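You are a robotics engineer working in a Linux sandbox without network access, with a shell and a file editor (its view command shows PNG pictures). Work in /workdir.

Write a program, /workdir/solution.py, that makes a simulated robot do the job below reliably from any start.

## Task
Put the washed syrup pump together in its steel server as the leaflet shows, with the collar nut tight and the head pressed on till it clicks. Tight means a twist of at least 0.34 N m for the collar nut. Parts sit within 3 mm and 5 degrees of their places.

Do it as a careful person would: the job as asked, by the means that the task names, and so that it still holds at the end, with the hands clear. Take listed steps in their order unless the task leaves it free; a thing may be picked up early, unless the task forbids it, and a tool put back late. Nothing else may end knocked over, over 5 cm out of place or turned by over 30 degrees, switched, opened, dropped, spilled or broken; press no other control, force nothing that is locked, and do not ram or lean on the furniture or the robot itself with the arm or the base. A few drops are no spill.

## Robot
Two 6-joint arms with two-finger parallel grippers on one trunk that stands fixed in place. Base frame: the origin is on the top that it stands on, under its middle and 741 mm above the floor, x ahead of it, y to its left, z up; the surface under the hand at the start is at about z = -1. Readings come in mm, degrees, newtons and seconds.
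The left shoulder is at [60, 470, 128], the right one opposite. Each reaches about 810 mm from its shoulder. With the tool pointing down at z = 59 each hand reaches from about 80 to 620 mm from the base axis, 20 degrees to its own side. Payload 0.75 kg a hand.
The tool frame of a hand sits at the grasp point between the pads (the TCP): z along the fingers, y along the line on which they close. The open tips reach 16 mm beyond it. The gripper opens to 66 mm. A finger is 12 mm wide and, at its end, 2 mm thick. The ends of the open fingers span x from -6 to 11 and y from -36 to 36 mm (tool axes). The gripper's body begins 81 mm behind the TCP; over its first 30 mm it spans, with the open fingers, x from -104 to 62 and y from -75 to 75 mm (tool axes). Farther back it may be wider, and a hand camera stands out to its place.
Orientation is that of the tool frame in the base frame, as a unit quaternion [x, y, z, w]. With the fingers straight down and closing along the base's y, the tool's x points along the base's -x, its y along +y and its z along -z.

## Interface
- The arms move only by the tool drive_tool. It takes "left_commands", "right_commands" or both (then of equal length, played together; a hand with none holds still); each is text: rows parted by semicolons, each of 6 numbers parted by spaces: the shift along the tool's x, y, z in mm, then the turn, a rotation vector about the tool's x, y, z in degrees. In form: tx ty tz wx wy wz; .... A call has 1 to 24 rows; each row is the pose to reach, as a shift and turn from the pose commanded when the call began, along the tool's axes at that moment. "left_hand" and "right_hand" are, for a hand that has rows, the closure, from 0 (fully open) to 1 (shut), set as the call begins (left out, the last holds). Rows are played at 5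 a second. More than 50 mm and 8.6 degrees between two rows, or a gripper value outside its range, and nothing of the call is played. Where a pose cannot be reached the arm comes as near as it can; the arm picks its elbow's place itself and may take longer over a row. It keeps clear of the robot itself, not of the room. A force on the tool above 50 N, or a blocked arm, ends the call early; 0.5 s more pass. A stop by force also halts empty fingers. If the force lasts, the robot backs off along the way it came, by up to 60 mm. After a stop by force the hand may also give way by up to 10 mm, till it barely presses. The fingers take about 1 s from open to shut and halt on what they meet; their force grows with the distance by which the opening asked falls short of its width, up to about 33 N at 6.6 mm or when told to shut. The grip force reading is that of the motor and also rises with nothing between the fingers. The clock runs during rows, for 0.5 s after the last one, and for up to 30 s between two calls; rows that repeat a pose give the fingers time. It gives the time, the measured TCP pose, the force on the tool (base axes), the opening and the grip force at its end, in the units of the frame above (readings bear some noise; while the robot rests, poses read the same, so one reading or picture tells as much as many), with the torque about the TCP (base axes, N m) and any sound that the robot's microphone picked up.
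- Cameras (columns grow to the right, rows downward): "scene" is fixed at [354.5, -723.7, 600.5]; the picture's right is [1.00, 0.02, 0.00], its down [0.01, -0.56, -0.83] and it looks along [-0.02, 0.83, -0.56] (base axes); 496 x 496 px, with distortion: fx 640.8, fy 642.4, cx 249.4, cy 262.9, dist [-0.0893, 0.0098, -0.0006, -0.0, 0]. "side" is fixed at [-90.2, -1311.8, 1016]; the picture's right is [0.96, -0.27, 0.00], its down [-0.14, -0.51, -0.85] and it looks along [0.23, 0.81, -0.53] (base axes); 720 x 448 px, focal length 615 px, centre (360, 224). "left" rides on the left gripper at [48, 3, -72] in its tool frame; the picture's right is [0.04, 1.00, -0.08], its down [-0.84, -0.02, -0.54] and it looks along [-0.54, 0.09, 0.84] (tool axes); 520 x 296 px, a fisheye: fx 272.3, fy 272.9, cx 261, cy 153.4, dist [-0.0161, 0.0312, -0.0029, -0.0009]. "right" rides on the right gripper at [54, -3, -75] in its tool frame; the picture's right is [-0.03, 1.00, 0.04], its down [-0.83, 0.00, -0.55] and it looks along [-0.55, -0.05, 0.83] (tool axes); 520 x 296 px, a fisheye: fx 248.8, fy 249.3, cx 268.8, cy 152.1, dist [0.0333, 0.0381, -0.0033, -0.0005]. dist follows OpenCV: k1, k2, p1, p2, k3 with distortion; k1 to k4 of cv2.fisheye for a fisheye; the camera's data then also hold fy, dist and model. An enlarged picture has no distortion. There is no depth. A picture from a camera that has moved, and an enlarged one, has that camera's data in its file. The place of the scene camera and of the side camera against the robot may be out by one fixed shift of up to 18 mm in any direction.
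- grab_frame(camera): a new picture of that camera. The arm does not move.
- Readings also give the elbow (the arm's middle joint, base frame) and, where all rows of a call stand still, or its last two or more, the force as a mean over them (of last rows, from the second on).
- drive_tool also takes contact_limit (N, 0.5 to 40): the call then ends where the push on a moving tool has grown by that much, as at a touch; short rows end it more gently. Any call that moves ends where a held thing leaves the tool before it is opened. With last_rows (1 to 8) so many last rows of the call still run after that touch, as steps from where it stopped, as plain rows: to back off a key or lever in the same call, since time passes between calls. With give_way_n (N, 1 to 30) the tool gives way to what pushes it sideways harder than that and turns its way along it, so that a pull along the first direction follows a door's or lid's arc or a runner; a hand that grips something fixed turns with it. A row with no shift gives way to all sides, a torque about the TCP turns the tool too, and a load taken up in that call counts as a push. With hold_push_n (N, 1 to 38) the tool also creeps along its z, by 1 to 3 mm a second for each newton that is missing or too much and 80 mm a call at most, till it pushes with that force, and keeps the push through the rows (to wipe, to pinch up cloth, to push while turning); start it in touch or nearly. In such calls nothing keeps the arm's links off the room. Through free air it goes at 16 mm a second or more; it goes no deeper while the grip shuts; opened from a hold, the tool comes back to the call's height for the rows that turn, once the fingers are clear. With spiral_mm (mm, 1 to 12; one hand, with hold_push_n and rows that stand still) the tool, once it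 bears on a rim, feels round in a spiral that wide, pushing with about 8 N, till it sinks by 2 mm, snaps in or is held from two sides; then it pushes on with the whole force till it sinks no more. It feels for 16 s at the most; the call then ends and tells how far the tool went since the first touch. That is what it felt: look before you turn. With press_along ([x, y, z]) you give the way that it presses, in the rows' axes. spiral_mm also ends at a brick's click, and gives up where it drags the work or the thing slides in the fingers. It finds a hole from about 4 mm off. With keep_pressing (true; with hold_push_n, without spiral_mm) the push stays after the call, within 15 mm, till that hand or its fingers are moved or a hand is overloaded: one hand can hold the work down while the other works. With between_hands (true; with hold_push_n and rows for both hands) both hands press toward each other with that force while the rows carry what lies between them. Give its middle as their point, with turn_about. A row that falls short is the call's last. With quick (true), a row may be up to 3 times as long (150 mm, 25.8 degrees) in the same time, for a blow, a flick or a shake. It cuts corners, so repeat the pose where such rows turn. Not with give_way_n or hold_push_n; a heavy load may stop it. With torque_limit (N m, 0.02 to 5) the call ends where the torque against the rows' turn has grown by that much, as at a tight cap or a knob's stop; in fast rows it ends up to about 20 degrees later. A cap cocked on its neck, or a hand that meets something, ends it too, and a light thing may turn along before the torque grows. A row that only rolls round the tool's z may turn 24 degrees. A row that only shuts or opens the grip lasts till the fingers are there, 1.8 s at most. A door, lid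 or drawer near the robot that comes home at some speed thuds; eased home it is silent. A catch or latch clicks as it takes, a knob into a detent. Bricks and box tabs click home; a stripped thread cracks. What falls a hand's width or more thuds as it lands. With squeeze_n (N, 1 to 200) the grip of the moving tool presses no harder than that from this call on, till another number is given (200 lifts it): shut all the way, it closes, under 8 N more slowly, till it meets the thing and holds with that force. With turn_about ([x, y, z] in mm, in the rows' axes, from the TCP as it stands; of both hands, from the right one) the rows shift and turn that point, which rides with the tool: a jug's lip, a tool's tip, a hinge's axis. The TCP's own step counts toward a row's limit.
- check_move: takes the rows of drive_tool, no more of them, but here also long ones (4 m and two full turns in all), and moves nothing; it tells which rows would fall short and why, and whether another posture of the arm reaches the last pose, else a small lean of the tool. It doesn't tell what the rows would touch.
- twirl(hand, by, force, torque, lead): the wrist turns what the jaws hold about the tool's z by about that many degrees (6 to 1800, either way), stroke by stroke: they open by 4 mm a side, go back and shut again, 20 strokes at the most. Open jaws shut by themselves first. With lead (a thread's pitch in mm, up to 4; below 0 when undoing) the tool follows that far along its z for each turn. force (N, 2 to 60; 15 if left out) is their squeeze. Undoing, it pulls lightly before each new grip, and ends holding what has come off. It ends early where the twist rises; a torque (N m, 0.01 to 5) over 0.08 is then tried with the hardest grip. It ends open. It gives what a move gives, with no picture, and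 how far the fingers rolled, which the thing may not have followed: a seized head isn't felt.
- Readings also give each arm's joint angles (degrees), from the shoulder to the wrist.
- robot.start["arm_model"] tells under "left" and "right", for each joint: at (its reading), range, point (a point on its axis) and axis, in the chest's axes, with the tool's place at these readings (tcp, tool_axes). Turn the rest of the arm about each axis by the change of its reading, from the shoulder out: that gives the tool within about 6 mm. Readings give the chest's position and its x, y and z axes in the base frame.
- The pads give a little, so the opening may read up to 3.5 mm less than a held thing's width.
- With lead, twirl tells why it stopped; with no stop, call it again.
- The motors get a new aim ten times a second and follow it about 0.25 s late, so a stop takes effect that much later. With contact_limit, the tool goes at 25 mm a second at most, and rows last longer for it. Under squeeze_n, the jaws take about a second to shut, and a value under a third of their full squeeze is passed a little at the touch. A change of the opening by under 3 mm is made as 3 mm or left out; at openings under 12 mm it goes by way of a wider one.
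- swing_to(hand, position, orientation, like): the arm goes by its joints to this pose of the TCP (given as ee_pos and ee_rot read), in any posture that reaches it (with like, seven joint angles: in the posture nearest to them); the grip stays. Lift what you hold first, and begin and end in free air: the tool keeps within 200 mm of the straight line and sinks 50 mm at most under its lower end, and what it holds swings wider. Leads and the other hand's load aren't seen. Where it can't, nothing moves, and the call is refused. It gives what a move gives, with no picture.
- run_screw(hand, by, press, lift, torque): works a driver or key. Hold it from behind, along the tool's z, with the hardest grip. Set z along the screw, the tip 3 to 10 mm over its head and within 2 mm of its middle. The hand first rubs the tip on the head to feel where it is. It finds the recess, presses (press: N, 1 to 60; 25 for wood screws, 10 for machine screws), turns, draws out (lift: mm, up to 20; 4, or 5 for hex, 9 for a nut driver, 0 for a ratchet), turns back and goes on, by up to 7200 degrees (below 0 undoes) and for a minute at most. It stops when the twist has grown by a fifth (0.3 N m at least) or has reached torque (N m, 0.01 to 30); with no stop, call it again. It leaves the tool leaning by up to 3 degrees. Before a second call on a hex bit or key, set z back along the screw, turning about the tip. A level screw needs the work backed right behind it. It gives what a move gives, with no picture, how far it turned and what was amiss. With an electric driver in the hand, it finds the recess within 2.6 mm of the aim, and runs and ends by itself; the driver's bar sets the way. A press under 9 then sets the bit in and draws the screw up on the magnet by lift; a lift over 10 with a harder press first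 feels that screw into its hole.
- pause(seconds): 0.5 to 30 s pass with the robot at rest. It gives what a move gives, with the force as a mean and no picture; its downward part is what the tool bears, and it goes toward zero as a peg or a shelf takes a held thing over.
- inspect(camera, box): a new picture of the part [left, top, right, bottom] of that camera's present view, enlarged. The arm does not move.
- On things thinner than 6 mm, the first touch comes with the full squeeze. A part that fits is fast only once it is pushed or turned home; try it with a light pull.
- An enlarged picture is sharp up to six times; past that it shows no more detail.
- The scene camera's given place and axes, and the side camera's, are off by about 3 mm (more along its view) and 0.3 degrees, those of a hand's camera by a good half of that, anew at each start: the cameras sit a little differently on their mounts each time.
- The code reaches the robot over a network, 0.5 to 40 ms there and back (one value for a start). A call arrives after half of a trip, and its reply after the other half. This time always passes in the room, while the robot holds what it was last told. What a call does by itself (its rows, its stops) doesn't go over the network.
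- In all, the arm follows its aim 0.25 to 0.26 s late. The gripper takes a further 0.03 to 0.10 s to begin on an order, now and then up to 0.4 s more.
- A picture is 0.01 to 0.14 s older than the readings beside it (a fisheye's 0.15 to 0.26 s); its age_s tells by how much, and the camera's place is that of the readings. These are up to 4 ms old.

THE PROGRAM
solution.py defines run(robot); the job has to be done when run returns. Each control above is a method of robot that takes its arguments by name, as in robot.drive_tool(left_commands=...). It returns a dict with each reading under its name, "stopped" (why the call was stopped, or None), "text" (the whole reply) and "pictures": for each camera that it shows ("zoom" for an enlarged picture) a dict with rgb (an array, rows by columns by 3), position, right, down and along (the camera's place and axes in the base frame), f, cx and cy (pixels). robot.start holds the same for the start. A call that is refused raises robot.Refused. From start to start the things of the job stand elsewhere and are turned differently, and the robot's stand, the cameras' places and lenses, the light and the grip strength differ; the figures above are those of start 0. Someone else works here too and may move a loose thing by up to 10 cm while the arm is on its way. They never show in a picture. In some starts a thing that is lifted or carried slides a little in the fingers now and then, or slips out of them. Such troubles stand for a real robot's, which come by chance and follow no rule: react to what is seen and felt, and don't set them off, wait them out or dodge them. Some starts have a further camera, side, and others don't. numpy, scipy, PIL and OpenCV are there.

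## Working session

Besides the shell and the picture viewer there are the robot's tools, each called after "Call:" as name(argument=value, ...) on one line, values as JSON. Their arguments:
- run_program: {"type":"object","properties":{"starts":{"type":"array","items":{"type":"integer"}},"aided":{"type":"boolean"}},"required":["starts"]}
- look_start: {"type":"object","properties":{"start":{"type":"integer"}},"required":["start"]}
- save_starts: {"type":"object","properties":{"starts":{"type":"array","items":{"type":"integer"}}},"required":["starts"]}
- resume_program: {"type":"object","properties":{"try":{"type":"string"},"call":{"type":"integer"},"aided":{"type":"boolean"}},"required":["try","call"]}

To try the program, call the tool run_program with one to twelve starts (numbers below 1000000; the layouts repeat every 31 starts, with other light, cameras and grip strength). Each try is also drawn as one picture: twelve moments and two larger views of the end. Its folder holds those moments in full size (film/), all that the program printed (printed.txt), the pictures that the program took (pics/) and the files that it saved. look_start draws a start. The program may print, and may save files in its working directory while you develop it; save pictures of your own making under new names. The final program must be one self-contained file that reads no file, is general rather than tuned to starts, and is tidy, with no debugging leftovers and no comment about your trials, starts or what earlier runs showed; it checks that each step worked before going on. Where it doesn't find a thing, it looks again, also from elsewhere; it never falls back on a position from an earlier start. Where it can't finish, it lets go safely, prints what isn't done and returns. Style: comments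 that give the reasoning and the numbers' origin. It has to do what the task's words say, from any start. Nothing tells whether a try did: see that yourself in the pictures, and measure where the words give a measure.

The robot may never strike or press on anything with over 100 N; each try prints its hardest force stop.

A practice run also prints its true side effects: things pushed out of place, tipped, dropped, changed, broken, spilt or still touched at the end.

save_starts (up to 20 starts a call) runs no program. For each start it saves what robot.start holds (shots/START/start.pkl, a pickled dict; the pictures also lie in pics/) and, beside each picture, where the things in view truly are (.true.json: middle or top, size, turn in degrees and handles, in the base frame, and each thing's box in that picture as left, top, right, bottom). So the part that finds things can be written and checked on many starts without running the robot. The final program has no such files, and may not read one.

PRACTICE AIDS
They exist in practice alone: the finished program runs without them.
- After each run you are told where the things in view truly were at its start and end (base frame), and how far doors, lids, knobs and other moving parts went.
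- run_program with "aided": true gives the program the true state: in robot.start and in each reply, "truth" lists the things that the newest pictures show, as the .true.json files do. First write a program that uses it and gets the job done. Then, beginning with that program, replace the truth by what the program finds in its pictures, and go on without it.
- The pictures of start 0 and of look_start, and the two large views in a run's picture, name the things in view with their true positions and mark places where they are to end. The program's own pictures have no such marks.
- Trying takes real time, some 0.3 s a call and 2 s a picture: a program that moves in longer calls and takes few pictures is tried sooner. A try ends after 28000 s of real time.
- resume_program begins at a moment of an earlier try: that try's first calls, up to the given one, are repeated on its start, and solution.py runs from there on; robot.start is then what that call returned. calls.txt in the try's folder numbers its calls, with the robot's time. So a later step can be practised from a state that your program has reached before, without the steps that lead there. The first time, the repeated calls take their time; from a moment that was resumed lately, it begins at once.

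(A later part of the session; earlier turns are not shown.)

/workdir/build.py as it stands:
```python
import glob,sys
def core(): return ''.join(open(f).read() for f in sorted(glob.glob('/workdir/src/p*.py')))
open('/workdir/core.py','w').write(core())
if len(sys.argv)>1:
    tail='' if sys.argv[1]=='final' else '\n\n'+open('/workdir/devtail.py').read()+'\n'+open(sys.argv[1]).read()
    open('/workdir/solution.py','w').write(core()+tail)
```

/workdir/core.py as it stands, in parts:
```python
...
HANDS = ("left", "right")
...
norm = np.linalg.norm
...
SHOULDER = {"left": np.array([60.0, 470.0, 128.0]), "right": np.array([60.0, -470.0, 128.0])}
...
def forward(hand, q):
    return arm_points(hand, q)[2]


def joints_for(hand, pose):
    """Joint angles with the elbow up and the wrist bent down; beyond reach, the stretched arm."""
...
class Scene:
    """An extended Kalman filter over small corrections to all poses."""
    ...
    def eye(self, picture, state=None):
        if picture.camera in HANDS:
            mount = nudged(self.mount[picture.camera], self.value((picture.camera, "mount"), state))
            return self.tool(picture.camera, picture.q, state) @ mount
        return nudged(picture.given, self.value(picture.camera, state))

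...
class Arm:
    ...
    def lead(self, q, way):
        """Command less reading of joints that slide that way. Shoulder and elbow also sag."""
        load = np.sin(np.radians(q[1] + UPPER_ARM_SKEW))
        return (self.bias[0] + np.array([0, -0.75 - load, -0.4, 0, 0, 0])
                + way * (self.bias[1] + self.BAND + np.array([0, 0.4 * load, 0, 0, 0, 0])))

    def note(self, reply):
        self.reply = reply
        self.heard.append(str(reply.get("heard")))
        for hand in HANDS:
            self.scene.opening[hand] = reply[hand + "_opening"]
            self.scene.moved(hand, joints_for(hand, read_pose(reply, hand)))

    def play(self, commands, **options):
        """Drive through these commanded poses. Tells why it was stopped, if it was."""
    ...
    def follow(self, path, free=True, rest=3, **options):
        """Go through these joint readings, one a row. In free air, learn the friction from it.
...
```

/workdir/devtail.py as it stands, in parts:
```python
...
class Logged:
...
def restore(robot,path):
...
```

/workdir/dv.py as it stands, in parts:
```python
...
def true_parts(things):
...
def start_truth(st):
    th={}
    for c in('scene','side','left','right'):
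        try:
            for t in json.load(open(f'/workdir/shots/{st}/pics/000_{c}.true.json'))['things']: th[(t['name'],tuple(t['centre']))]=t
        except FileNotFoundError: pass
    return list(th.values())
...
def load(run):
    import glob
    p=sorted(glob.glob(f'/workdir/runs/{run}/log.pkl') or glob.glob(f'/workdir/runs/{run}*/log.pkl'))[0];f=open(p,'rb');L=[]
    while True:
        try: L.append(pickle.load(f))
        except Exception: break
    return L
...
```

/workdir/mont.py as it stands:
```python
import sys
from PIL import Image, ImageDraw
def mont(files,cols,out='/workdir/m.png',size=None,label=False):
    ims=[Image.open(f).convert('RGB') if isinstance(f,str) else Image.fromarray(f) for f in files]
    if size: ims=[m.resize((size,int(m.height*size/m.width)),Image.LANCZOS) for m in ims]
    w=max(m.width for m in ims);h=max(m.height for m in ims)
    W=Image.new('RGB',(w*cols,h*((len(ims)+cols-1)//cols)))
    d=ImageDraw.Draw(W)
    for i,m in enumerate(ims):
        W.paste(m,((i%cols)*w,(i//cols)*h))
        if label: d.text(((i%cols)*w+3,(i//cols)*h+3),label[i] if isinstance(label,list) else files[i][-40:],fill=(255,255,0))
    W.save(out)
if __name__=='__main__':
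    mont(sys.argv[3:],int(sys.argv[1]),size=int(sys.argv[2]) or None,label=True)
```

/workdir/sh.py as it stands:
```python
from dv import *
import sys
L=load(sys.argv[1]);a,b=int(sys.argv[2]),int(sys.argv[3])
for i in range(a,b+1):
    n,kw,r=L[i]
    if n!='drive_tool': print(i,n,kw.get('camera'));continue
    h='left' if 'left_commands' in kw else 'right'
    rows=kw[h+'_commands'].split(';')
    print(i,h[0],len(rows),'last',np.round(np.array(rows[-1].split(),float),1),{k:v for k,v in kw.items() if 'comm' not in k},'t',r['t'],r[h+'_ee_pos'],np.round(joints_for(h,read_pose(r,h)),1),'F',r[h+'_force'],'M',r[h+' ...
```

```bash
cd /workdir
cat > e10.py <<'EOF'
def run(robot):
    R=Logged(robot)
    sc=Scene.__new__(Scene)
    job=restore(robot,'028_start31/ck_lid.pkl')
    for a in job.arms.values():
        a.note(robot.start); a.command=forward(a.hand,a.q+a.lead(a.q,0))
    def slow(arm,q):
        q=np.array(q,float);q0=arm.q
        n=int(abs(q-q0).max()/1.0)+1
        arm.follow([q0+(q-q0)*k/n for k in range(1,n+1)],free=False)
    for hand,w in(('right',75),('left',20)):
        arm=job.arms[hand]
        q=arm.q.copy()
        if hand=='right': q[2]=28;slow(arm,q)
        for q1,q2,q4 in((52,28,78),(40,40,80),(28,55,80),(15,70,80),(0,85,80),(-20,105,80)):
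            for j,d in((1,-12),(2,-18)):
                if j==2 and q2<50: continue
                slow(arm,(w,q1,q2,0,q4,0))
                a=arm.q.copy();t=arm.reply['t'];c=joints_for(hand,arm.command)
                st=arm.play([forward(hand,c+np.eye(6)[j]*d*k/2) for k in(1,2)],quick=True)
                print(hand,q1,q2,'j',j,'moved',round((arm.q-a)[j],1),'dt',round(arm.reply['t']-t,1),(st or '')[:17])
        if hand=='right': slow(arm,(0,-20,105,0,80,0))
EOF
python3 build.py e10.py
```

```text
(no output)
```

Call:
resume_program(try="028_start31", call=110)

```text
start 31: the program ran to its end; ended at 332 s after 54 calls; force stops 0; side effects: pump lid is still touched; picture: runs/029_start31/film.png
truly, at the start (base frame, mm): syrup server middle [210.0, -220.0, 48.0], turned 171.0 degrees; server lid middle [376.0, 213.0, 14.0], turned 129.0 degrees; pump cylinder middle [425.0, -15.0, 49.0], turned 98.0 degrees; valve ball middle [278.0, 126.0, 6.0], turned 143.0 degrees; pump spring middle [514.0, 163.0, 21.0], turned 98.0 degrees; pump plunger middle [325.0, 95.0, 50.0], turned 1.0 degrees; portion ring middle [374.0, -103.0, 6.0], turned -32.0 degrees; valve ball middle [211.0, -37.0, 6.0], turned 92.0 degrees; collar nut middle [409.0, -187.0, 10.0], turned -19.0 degrees; pump head middle [151.0, 29.0, 14.0], turned -66.0 degrees; ball rest middle [291.0, -3.0, 3.0], turned -94.0 degrees; scrap tray middle [334.0, -402.0, 9.0], turned -107.0 degrees; leaflet middle [652.0, 49.0, 123.0], turned -87.0 degrees; letter tile middle [293.0, 342.0, 6.0], turned -58.0 degrees; leaflet middle [597.0, -492.0, 123.0], turned -119.0 degrees; letter tile middle [206.0, 345.0, 6.0], turned -100.0 degrees
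truly, at the end (base frame, mm): syrup server middle [210.0, -220.0, 48.0], turned 171.0 degrees; server lid middle [363.0, -474.0, 240.0], turned 29.0 degrees; pump cylinder middle [425.0, -15.0, 49.0], turned 98.0 degrees; valve ball middle [278.0, 126.0, 6.0], turned 143.0 degrees; pump spring middle [514.0, 163.0, 21.0], turned 98.0 degrees; pump plunger middle [325.0, 95.0, 50.0], turned 1.0 degrees; portion ring middle [374.0, -103.0, 6.0], turned -32.0 degrees; valve ball middle [211.0, -37.0, 6.0], turned 92.0 degrees; collar nut middle [409.0, -187.0, 10.0], turned -19.0 degrees; pump head middle [151.0, 29.0, 14.0], turned -66.0 degrees; scrap tray middle [334.0, -402.0, 9.0], turned -107.0 degrees; leaflet middle [597.0, -492.0, 123.0], turned -119.0 degrees; letter tile middle [416.0, 483.0, 6.0], turned -83.0 degrees; letter board middle [338.0, 704.0, 8.0], turned -87.0 degrees; letter tile middle [342.0, 465.0, 6.0], turned -128.0 degrees; letter tile middle [483.0, 483.0, 6.0], turned -74.0 degrees
right 52 28 j 1 moved 0.2 dt 1.2 stopped in row 2 
right 40 40 j 1 moved -11.7 dt 0.9 
right 28 55 j 1 moved -12.9 dt 1.0 
right 28 55 j 2 moved -21.0 dt 0.9 
right 15 70 j 1 moved -12.6 dt 0.9 
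right 15 70 j 2 moved -17.9 dt 0.9 
right 0 85 j 1 moved -12.7 dt 0.9 
right 0 85 j 2 moved -18.0 dt 1.0 
right -20 105 j 1 moved -11.9 dt 0.9 
right -20 105 j 2 moved -17.5 dt 0.9 
left 52 28 j 1 moved -10.8 dt 1.0 
left 40 40 j 1 moved -11.9 dt 0.9 
left 28 55 j 1 moved -11.9 dt 0.9 
left 28 55 j 2 moved -18.0 dt 1.0 
left 15 70 j 1 moved -12.1 dt 0.9 
left 15 70 j 2 moved -17.4 dt 1.1 
left 0 85 j 1 moved -11.8 dt 0.9 
left 0 85 j 2 moved -19.3 dt 0.9 
left -20 105 j 1 moved -12.1 dt 1.0 
left -20 105 j 2 moved -17.9 dt 0.9
```

```bash
cd /workdir
ls *.py | tr '\n' ' '; grep -n '#36[3-5] \|#37[1-3] \|#38[0-4] \|#393 \|#401 \|#410 \|#530 \|#359 ' runs/028_start31/dev.txt | grep ' r ' | cut -c1-150; R=runs/028_start31; python3 mont.py 4 390 $R/v0363.jpg $R/v0365.jpg $R/v0381.jpg $R/v0401.jpg $R/v0410.jpg $R/v0530.jpg $R/v0232.jpg $R/v0233.jpg
```

```text
build.py core.py devtail.py dv.py e1.py e10.py e11.py e2.py e3.py e4.py e5.py e6.py e7.py e8.py e9.py full.py geo0.py lib0.py mock.py mont.py old_devtail.py old_p7.py plot.py rp.py sh.py solution.py t1.py t10.py t11.py t12.py t13.py t14.py t15.py t16.py t17.py t18.py t19.py t2.py t20.py t21.py t22.py t23.py t24.py t25.py t26.py t27.py t28.py t29.py t3.py t4.py t5.py t6.py t7.py t8.py t9.py tune.py 158:  #359 r inl:56/52/0.5
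161:  #363 r inl:66/53/0.5
162:  #364 r cyl:84/126/0.5 lid:90/88/4.7
163:  #365 r cyl:92/124/0.4 lid:65/57/1.8 inl:44/52/0.3!
169:  #371 r inl:62/53/0.4
170:  #372 r cyl:79/126/0.2 lid:99/90/2.6
171:  #373 r cyl:93/127/0.7 lid:66/61/1.5 inl:43/53/0.3!
178:  #380 r cyl:78/125/0.3 lid:86/93/3.3
179:  #381 r cyl:95/124/0.8 lid:52/63/1.8 inl:45/53/0.3
181:  #384 r cyl:90/82/1.1 lid:53/59/1.0 inl:53/53/0.5
183:  #393 r cyl:92/77/1.3 lid:49/59/0.5 inl:58/53/0.8
185:  #401 r cyl:81/78/1.5 lid:68/59/0.7 inl:58/53/0.1
193:  #410 r cyl:85/128/0.4 inl:52/64/0.5
235:  #530 r cyl:89/128/2.2 spr:77/224/1.3
```

View /workdir/m.png

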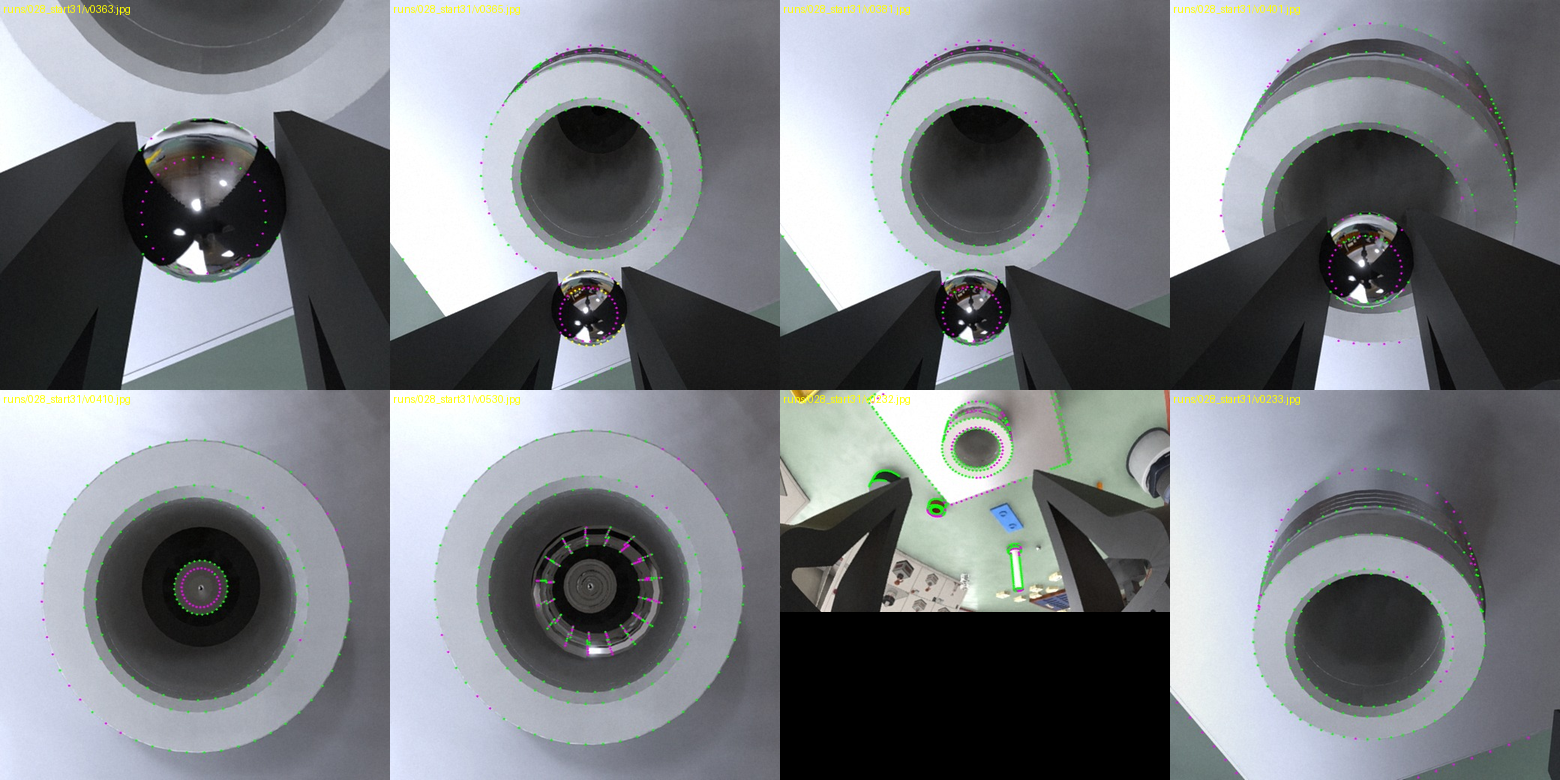

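```bash
cd /workdir && cat src/p2_shapes.py
```

```text
# ---------------------------------------------------------------------------------------------
# Shapes. Sizes were measured in enlarged pictures; the whole pump shares one scale factor,
# which the filter finds anew. A part's origin is the middle of its foot, z its axis.
# ---------------------------------------------------------------------------------------------

class Shape:
    """What a part looks like and what room it takes.

    rings (radius, z), squares (half width, z) and lines (polylines) are its sharp edges.
    rods (start, end, radius) are round walls, whose outline depends on the eye.
    tubes (inner radius, outer radius, bottom, top) and boxes (the same in half widths) are solid.
    """

    SPACING = 2.5   # between edge samples
    ROUGH = 0.12    # how far the true edges may lie from these
    SKIN = 0.3      # solids shrink by this, so that they do not hide their own edges
    SURE = 0.6      # share of the outline that has to show: the part gives 0.7 up, others under 0.45

    def __init__(self, rings=(), squares=(), lines=(), rods=(), tubes=(), boxes=(), period=0):
        self.rods = [(np.array(a, float), np.array(b, float), r) for a, b, r in rods]
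        self.tubes, self.boxes = tubes, boxes
        self.period = period   # the turn about z that leaves its looks unchanged; 0: any
        self.height = max(solid[3] for solid in (*tubes, *boxes))
        self.curves = []
        for radius, z in rings:
            points = circle(radius, z, max(28, int(2 * np.pi * radius / self.SPACING)))
            self.curves.append((points, unit(np.cross(UP, points))))
        sides = [[rot_z(a) @ (w, -w, z), rot_z(a) @ (w, w, z)]
                 for w, z in squares for a in range(0, 360, 90)]
        for line in (*sides, *lines):
            pieces = [self.along(a, b) for a, b in itertools.pairwise(np.array(line, float))]
            self.curves.append(tuple(np.vstack(column) for column in zip(*pieces)))
        self.skin = self.outer_points()
        self.radius = norm(self.skin[:, :2], axis=1).max()
        self.girth = max(solid[1] for solid in (*tubes, *boxes))   # the same without corners and spout

    def along(self, start, end):
        count = int(np.clip(norm(end - start) / self.SPACING, 1, 22))
        points = start + (np.arange(count)[:, None] + 0.5) / count * (end - start)
        return points, np.tile(unit(end - start), (count, 1))

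    def outer_points(self):
        points = [circle(r, z, 16) for _, r, low, high in self.tubes
                  for z in np.linspace(low, high, int((high - low) / 12) + 2)]
        for _, w, low, high in self.boxes:
            for z, angle in itertools.product((low, high), range(0, 360, 90)):
                points.append(np.linspace((w, -w, z), (w, w, z), 9) @ rot_z(angle).T)
        points += [np.linspace(a, b, 6) + (0, 0, dz) for a, b, r in self.slanted_rods() for dz in (-r, r)]
        return np.vstack(points)

    def slanted_rods(self):
        return [rod for rod in self.rods if norm((rod[1] - rod[0])[:2]) > 0]

    def outlines(self, eye):
        for start, end, radius in self.rods:
            axis = unit(end - start)
            toward = eye - start - axis * (axis @ (eye - start))
            cosine = radius / max(norm(toward), 1e-6)
            if cosine < 0.9:
                for side in (1, -1):
                    out = cosine * unit(toward) + side * np.sqrt(1 - cosine ** 2) * np.cross(axis, unit(toward))
                    yield self.along(start + radius * out, end + radius * out)

    def edges(self, eye):
        """Points, tangents and curve numbers of the edges that an eye (in its frame) can see."""
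        curves = [*self.curves, *self.outlines(eye)]
        points, tangents = (np.vstack(column) for column in zip(*curves))
        numbers = np.concatenate([np.full(len(c[0]), k) for k, c in enumerate(curves)])
        seen = ~self.hides(eye, points, self.SKIN)
        return points[seen], tangents[seen], numbers[seen]

    def hides(self, eye, points, shrink):
        """Whether the line from each point to the eye passes through the solids."""
        ray = eye - points
        ray[abs(ray) < 1e-6] = 1e-6
        hidden = np.zeros(len(points), bool)
        for square, solids in ((False, self.tubes), (True, self.boxes)):
            for inner, outer, low, high in solids:
                ends = (np.array([[low + shrink], [high - shrink]]) - points[:, 2]) / ray[:, 2]
                enter, leave = np.clip(ends.min(0), 0, 1), np.clip(ends.max(0), 0, 1)
                farthest = np.maximum(*(norm((points + t[:, None] * ray)[:, :2], np.inf if square else 2, 1)
                                        for t in (enter, leave)))
                if square:
                    walls = ((outer - shrink) * np.array([[[-1]], [[1]]]) - points[:, :2]) / ray[:, :2]
                    crosses = np.maximum(enter, walls.min(0).max(1)) < np.minimum(leave, walls.max(0).min(1))
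                else:
                    nearest = np.clip(-(points * ray)[:, :2].sum(1) / (ray[:, :2] ** 2).sum(1), enter, leave)
                    crosses = norm((points + nearest[:, None] * ray)[:, :2], axis=1) < outer - shrink
                hidden |= (enter < leave) & crosses & (farthest > inner + shrink)
        for start, end, radius in self.slanted_rods():
            for bead in np.linspace(start, end, 8):
                share = np.clip(((bead - points) * ray).sum(1) / (ray * ray).sum(1), 0, 1)
                hidden |= norm(points + share[:, None] * ray - bead, axis=1) < radius - shrink
        return hidden

    def distance(self, points):
        """Distance from points to the part, with its bores taken as filled."""
        gaps = []
        for order, solids in ((2, self.tubes), (np.inf, self.boxes)):
            radial = norm(points[:, :2], order, 1)
            for _, outer, low, high in solids:
                side, end = radial - outer, np.maximum(low - points[:, 2], points[:, 2] - high)
                gaps.append(np.where((side > 0) & (end > 0), np.hypot(side, end), np.maximum(side, end)))
        for start, end, radius in self.slanted_rods():
            share = np.clip((points - start) @ (end - start) / norm(end - start) ** 2, 0, 1)
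            gaps.append(norm(points - start - share[:, None] * (end - start), axis=1) - radius)
        return np.min(gaps, axis=0)


class Ball(Shape):
    """A mirror ball. Its rim reflects the table and is faint; the horizon in it is plain to see."""

    def __init__(self, radius):
        super().__init__(tubes=[(0, radius, 0, 2 * radius)])

    def edges(self, eye):
        middle = self.radius * UP
        view = unit(eye - middle)
        across = unit(np.cross(view, (0.31, 0.95, 0.02)))
        ring = circle(1, 0, 32)
        sine = self.radius / norm(eye - middle)
        rim = sine * view + np.sqrt(1 - sine ** 2) * (ring[:, :1] * across + ring[:, 1:2] * np.cross(view, across))
        horizon = unit(view + ring)
        tangents = [unit(np.roll(n, -1, 0) - np.roll(n, 1, 0)) for n in (rim, horizon)]
        return middle + self.radius * np.vstack([rim, horizon]), np.vstack(tangents), np.repeat([0, 1], 32)


class Coil(Shape):
    """A right-handed spring whose ends lie flat. Its edges are the two sides of its wire."""

    ROUGH = 0.3   # the wire is faceted, and its underside mirrors the table
    SURE = 0.47

    def __init__(self, radius, wire, height, turns, flat):
        super().__init__(tubes=[(radius - wire, radius + wire, 0, height)], period=360)
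        wound = (np.arange(16 * turns) + 0.5) / 16
        self.wire = wire
        self.path = np.c_[radius * np.cos(2 * np.pi * wound), radius * np.sin(2 * np.pi * wound),
                          np.interp(wound, [flat, turns - flat], [wire + 0.5, height - wire - 0.5])]

    def edges(self, eye):
        tangents = unit(np.gradient(self.path, axis=0))
        side = self.wire * unit(np.cross(tangents, eye - self.path))
        quarters = np.arange(2 * len(side)) * 4 // (2 * len(side))
        return np.vstack([self.path + side, self.path - side]), np.vstack([tangents] * 2), quarters


def wall(radius, low, high):
    return (0, 0, low), (0, 0, high), radius


SERVER_CORNERS = [[(x, y, 20), (x, y, 97.8)] for x in (-60.6, 60.6) for y in (-60.6, 60.6)]
SHAPES = {
    "server": Shape(
        squares=[(60.6, 97.8), (48.3, 97.8), (47.0, 96.1)], lines=SERVER_CORNERS,
        boxes=[(47.0, 60.6, 0, 96.1), (48.3, 60.6, 90, 97.8)], period=90),
    "closed": Shape(   # the server under its lid, for finding it again
        squares=[(60.6, 97.8), (57.6, 100.6)], lines=SERVER_CORNERS, boxes=[(0, 60.6, 0, 97.8)], period=90),
    "lid": Shape(
        squares=[(57.6, 10.0)], rings=[(21.55, 29.7), (19.3, 29.7), (18.0, 28.4), (21.7, 10.1)],
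        rods=[wall(21.75, 10.5, 28)], tubes=[(18.0, 21.6, 0, 28.4), (19.3, 21.55, 20, 29.7)],
        boxes=[(15, 57.6, 7, 10.0), (15, 46.3, 0, 8)], period=90),
    "cylinder": Shape(
        rings=[(21.5, 99.8), (15.6, 99.8), (14.1, 98.4), (21.5, 91.2), (17.65, 0)],
        rods=[wall(17.65, 1, 90), wall(21.5, 91.2, 99.8)],
        tubes=[(14.1, 17.65, 0, 95), (14.1, 21.5, 91.2, 98.4), (15.6, 21.5, 95, 99.8)]),
    "ball": Ball(6.35),
    "spring": Coil(11.25, 0.95, 43.0, turns=7, flat=0.65),
    "plunger": Shape(
        rings=[(8.3, 101.5), (7.3, 101.5), (13.8, 11.9), (13.75, 0.5), (13.8, 4.7), (13.8, 7.2)],
        rods=[wall(8.9, 13, 100.5), wall(13.8, 1, 11.9)],
        tubes=[(7.3, 8.9, 10, 100.6), (7.3, 8.3, 90, 101.5), (0, 13.8, 0, 11.9)]),
    "nut": Shape(
        rings=[(27.2, 22.4), (9.4, 22.4), (27.25, 0)], rods=[wall(27.5, 0, 22.4)],
        tubes=[(9.4, 27.2, 0, 22.4)]),
    "ring": Shape(
        rings=[(14.6, 13.6), (10.3, 13.6), (9.3, 12.65), (14.6, 0)], rods=[wall(14.6, 0, 13.6)],
        tubes=[(9.3, 14.6, 0, 12.65), (10.3, 14.6, 9, 13.6)]),
    # The spout points along the head's x.
    "head": Shape(
        rings=[(18.55, 29.3), (22.5, 25.4), (22.5, 17.5), (15.65, 0)],
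        rods=[wall(22.5, 17.5, 25.4), wall(15.65, 0, 14), ((23, 0, 20.5), (56, 0, 20.5), 4.85),
              ((62.8, 0, 16), (66.9, 0, 7), 4.85)],
        tubes=[(0, 15.65, 0, 18), (0, 22.5, 17.5, 25.4), (0, 18.55, 20, 29.3)], period=360),
}

# The gripper in tool axes, measured in pictures from the side. A finger is a wedge; each row
# is one cut through it: z, x from and to, and y from and to beyond half the opening.
FINGER = np.array([(16.5, -1.4, 8.7, 0.0, 1.2), (-31, -17.9, 21.0, 4.4, 22.0),
                   (-47, -24.0, 30.0, 6.5, 26.0), (-70, -24.0, 30.0, 8.0, 27.0)])
# The three edges of a fingertip that stand out against the table in the hand's own camera.
FINGER_OUTLINE = np.array([[(-1.4, -0.1, 16.5), (-11.2, 2.55, -11.5)], [(-1.4, -0.1, 16.5), (8.7, -0.1, 16.5)],
                           [(8.7, 0.8, 16.5), (14.05, 13.95, -11.5)]])
PAD_X = 3.5        # the middle of the fingertips
TIP_Z = FINGER[0, 0]
FULL_OPENING = 66.0
# Rail, hand camera, the bracket opposite to it and the wrist, by their opposite corners.
GRIPPER_BLOCKS = [((-18, -74, -96), (22, 74, -70)), ((20, -13, -95), (67, 13, -66)),
                  ((-112, -26, -142), (-30, 26, -96)), ((-36, -30, -200), (22, 30, -96))]


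def finger_corners(opening, side):
    """Corners of each cut through one finger, in order round the cut."""
    return np.array([[(x, side * (opening / 2 + y), z) for x, y in ((x0, y0), (x1, y0), (x1, y1), (x0, y1))]
                     for z, x0, x1, y0, y1 in FINGER])


def fingers_hide(eye, points, opening, margin=0.8):
    """Whether the line from each point to the eye (in tool axes) passes through a finger."""
    hidden = np.zeros(len(points), bool)
    for side in (1, -1):
        for low, high in itertools.pairwise(finger_corners(opening, side)):
            planes = ConvexHull(np.vstack([low, high]), qhull_options="QJ").equations
            outside = points @ planes[:, :3].T + planes[:, 3] - margin
            rate = (eye - points) @ planes[:, :3].T
            crossing = -outside / np.where(abs(rate) < 1e-9, 1e-9, rate)
            enter = np.where(rate < 0, crossing, 0).max(axis=1)
            leave = np.where(rate >= 0, crossing, 1).min(axis=1)
            hidden |= np.maximum(enter, 0) < np.minimum(leave, 1)
    return hidden


def finger_edges(opening):
    """The fingertips' outline, like Shape.edges."""
    ends = np.vstack([(FINGER_OUTLINE + (0, opening / 2, 0)) * (1, side, 1) for side in (1, -1)])
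    points = np.vstack([np.linspace(a, b, 18)[1:-1] for a, b in ends])
    return points, unit(ends[:, 1] - ends[:, 0]).repeat(16, axis=0), np.arange(len(ends)).repeat(16)
```

```bash
cd /workdir && grep -l "relay\|spot_for" t*.py; cat mock.py; python3 sh.py 029_start31 1 8 | cut -c1-220; python3 - <<'EOF'
from dv import *
for st in range(20):
    p=true_parts(start_truth(st))
    if 'lid' not in p or 'server' not in p: print(st,'?');continue
    f=lambda n:[int(norm(np.array(p[n][:2])-SHOULDER[h][:2])) for h in HANDS]
    print(st,'lid',p['lid'][:2],f('lid'),'server',p['server'][:2],f('server'),'RELAY' if np.argmin(f('lid'))!=np.argmin(f('server')) else '', np.round(json.load(open(f'shots/{st}/pics/000_scene.json'))['position']))
EOF
```

```text
t17.py
"""logic-only dry run from a survey checkpoint: ideal arm, fits always succeed"""
import sys,os,time,subprocess,glob
os.makedirs('/tmp/mock',exist_ok=True);os.chdir('/tmp/mock')
exec(''.join(open(f).read() for f in sorted(glob.glob('/workdir/src/p*.py')))+open('/workdir/devtail.py').read())
class Mock:
    class Refused(Exception): pass
    def __init__(s): s.start={};s.turned=0;s.M=0
    def drive_tool(s,**kw):
        job=s.job;sc=job.scene;h='left' if 'left_commands' in kw else 'right';a=job.arms[h]
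        rows=np.array([r.split() for r in kw[h+'_commands'].split(';')],float);P=[np.eye(4)]+[frame(turn(r[3:]),r[:3]) for r in rows]
        for p,q in zip(P,P[1:]):
            d=step_between(p,q);assert norm(d[:3])<=50 and norm(d[3:])<=8.6,d
        qc=joints_for(h,a.command@P[-1]);lo,hi=qc-a.lead(qc,1),qc-a.lead(qc,-1)
        q=a.q
        for p in P[1:]:
            qc=joints_for(h,a.command@p);q=np.clip(q,qc-a.lead(qc,1),qc-a.lead(qc,-1))
            if not in_range(q,-4): dlog('  RANGE',q);s.bad+=1
        r=dict(stopped=None,heard=None)
        for k in HANDS:
            p=forward(k,q if k==h else sc.q[k]);r[k+'_ee_pos']=p[:3,3];r[k+'_ee_rot']=Rotation.from_matrix(p[:3,:3]).as_quat();r[k+'_opening']=sc.opening[k];r[k+'_force']=[0,0,0];r[k+'_moment']=[0,0,0.6]
        if h+'_hand' in kw:
            o=66*(1-kw[h+'_hand']);r[h+'_opening']=o if o>0 else grasp_of(s.name).width*sc.scale-1
        if 'torque_limit' in kw:
            s.turned+=abs(turn_of(P[-1])[2])
            if s.turned>900: r['stopped']='torque';sc.nominal['nut'][2,3]=20.3
        if s.name=='head' and job.entered('head') and job.scene.pose('head')[2,3]<sc.points('plunger',88*UP)[2]: r['heard']='snap'
        return r
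    def inspect(s,camera,box): return dict(pictures=dict(zoom=s.job.eyes.lenses[camera].data))
    def grab_frame(s,camera): return dict(pictures={camera:s.job.eyes.lenses[camera].data})
Logged.put=lambda *a:None
Scene.see=lambda s,p,n:Fit(0.9,100)
Eyes.search=lambda s,v,m:None
overlay=lambda *a:None;save=lambda *a:None;relief_picture=lambda *a:None
for path in sys.argv[1:]:
    open('dev.txt','w');m=Mock();m.bad=0;job=m.job=restore(m,path if path.endswith('pkl') else path+'/ck_lid.pkl');t=time.time()
    for k,v in dict(arm=None,fastened=set()).items(): job.__dict__.setdefault(k,v)
    try:
        for n in PARTS[1:]: m.name=n;job.install(n)
        job.leave()
    except Trouble as e: print('FAILED',n,e)
    print(path,'bad',m.bad,'t',round(time.time()-t),'relays',[l.split()[2][:3] for l in open('dev.txt') if 'set_down' in l],[l.strip().split(' ',2)[2] for l in open('dev.txt') if ' stroke' in l])
1 r 19 last [-85.2   0.5 -85.2   0.2 -15.9  -0.3] {} t 175.0 [160.3, 217.1, 158.3] [81.3 51.6 29.5  1.4 59.9 -1.5] F [1.7, 13.9, -2.3] M [-0.19, 0.01, 0.0] o 43.4  
2 r 22 last [ 69.5 -77.1  -7.3   4.8  18.1   6.8] {} t 179.9 [228.7, 151.4, 152.7] [74.7 51.7 25.1  0.3 79.9 -0.1] F [-1.8, -9.5, -5.8] M [0.14, -0.06, 0.02] o 43.4  
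3 r 2 last [ -36.6   -0.3 -129.7   -0.   -12.     0. ] {'quick': True} t 181.1 [227.9, 146.0, 106.7] [74.7 51.9 32.6  0.2 76.  -0. ] F [-1.5, -6.4, -4.9] M [0.12, -0.02, -0.02] o 43.4 stopped in row 2 
4 r 15 last [  8.1   5.6 -93.1   0.   -0.8  -0.3] {} t 184.6 [213.6, 111.4, 175.2] [75.1 40.4 40.6  0.2 80.   0. ] F [3.0, 11.2, -2.0] M [-0.04, 0.06, 0.01] o 43.4  
5 r 2 last [ -18.2   -0.  -124.8   -0.   -12.     0. ] {'quick': True} t 185.5 [208.4, 88.1, 300.2] [75.  28.7 39.8  0.4 80.9  0. ] F [-0.2, -0.3, -4.9] M [0.13, -0.02, 0.01] o 43.4  
6 r 19 last [73.9 -0.2 70.3 -0.  14.7 -0.4] {} t 189.8 [200.4, 62.1, 203.0] [75.2 28.5 55.4  0.1 79.8 -0.2] F [2.7, 10.2, -0.9] M [-0.13, 0.07, 0.02] o 43.4  
7 r 2 last [  -5.2   -0.1 -116.     0.   -12.     0. ] {'quick': True} t 190.8 [192.0, 32.6, 319.4] [75.2 15.6 56.3  0.1 79.4 -0.4] F [1.5, 6.2, 0.7] M [-0.17, 0.08, 0.02] o 43.4  
8 r 16 last [ 34.6  -4.9 128.6   0.2  13.9   0.9] {} t 194.5 [203.8, 61.1, 207.8] [74.8 28.3 55.   0.2 80.1  0.1] F [-2.4, -7.3, -5.3] M [0.07, -0.03, -0.01] o 43.4  
0 lid (np.float64(376.0), np.float64(213.0)) [407, 752] server (np.float64(210.0), np.float64(-220.0)) [706, 291] RELAY [ 354. -724.  600.]
1 lid (np.float64(262.0), np.float64(212.0)) [327, 711] server (np.float64(380.0), np.float64(28.0)) [545, 591]  [ -94.  206. 1334.]
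2 lid (np.float64(345.0), np.float64(-117.0)) [652, 453] server (np.float64(459.0), np.float64(-240.0)) [814, 460]  [  22. -212.  955.]
3 lid (np.float64(373.0), np.float64(96.0)) [487, 646] server (np.float64(407.0), np.float64(-51.0)) [625, 544] RELAY [144. 197. 969.]
4 lid (np.float64(310.0), np.float64(309.0)) [297, 818] server (np.float64(467.0), np.float64(324.0)) [432, 892]  [   1. -189. 1041.]
5 lid (np.float64(140.0), np.float64(-49.0)) [525, 428] server (np.float64(243.0), np.float64(-392.0)) [881, 198]  [ -51.   16. 1517.]
6 lid (np.float64(285.0), np.float64(200.0)) [351, 706] server (np.float64(416.0), np.float64(-204.0)) [762, 444] RELAY [ 103. -172.  995.]
7 lid (np.float64(509.0), np.float64(223.0)) [512, 825] server (np.float64(455.0), np.float64(-27.0)) [634, 593] RELAY [ 563.   66. 1354.]
8 lid (np.float64(237.0), np.float64(138.0)) [376, 633] server (np.float64(377.0), np.float64(-50.0)) [609, 526] RELAY [580. 139. 910.]
9 lid (np.float64(348.0), np.float64(72.0)) [491, 613] server (np.float64(404.0), np.float64(-166.0)) [723, 459] RELAY [  64.  263. 1092.]
10 lid (np.float64(299.0), np.float64(75.0)) [461, 595] server (np.float64(389.0), np.float64(-122.0)) [677, 478] RELAY [ 152. -131.  970.]
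11 lid (np.float64(448.0), np.float64(227.0)) [457, 797] server (np.float64(412.0), np.float64(-96.0)) [666, 513] RELAY [ 519. -242. 1313.]
12 lid (np.float64(421.0), np.float64(48.0)) [555, 631] server (np.float64(388.0), np.float64(-160.0)) [710, 451] RELAY [ 244.  218. 1107.]
13 lid (np.float64(385.0), np.float64(259.0)) [387, 798] server (np.float64(441.0), np.float64(-12.0)) [614, 595] RELAY [607. -42. 930.]
14 ?
15 lid (np.float64(272.0), np.float64(439.0)) [214, 933] server (np.float64(358.0), np.float64(201.0)) [401, 734]  [-132.  -88. 1123.]
16 lid (np.float64(320.0), np.float64(348.0)) [287, 858] server (np.float64(393.0), np.float64(36.0)) [547, 605]  [  56.  -94. 1099.]
17 lid (np.float64(205.0), np.float64(281.0)) [238, 764] server (np.float64(436.0), np.float64(75.0)) [545, 662]  [ -21.  -64. 1029.]
18 lid (np.float64(152.0), np.float64(102.0)) [379, 579] server (np.float64(380.0), np.float64(103.0)) [486, 656]  [928.  89. 688.]
19 lid (np.float64(172.0), np.float64(16.0)) [467, 498] server (np.float64(418.0), np.float64(-45.0)) [627, 555] RELAY [ -36.   41. 1253.]
```

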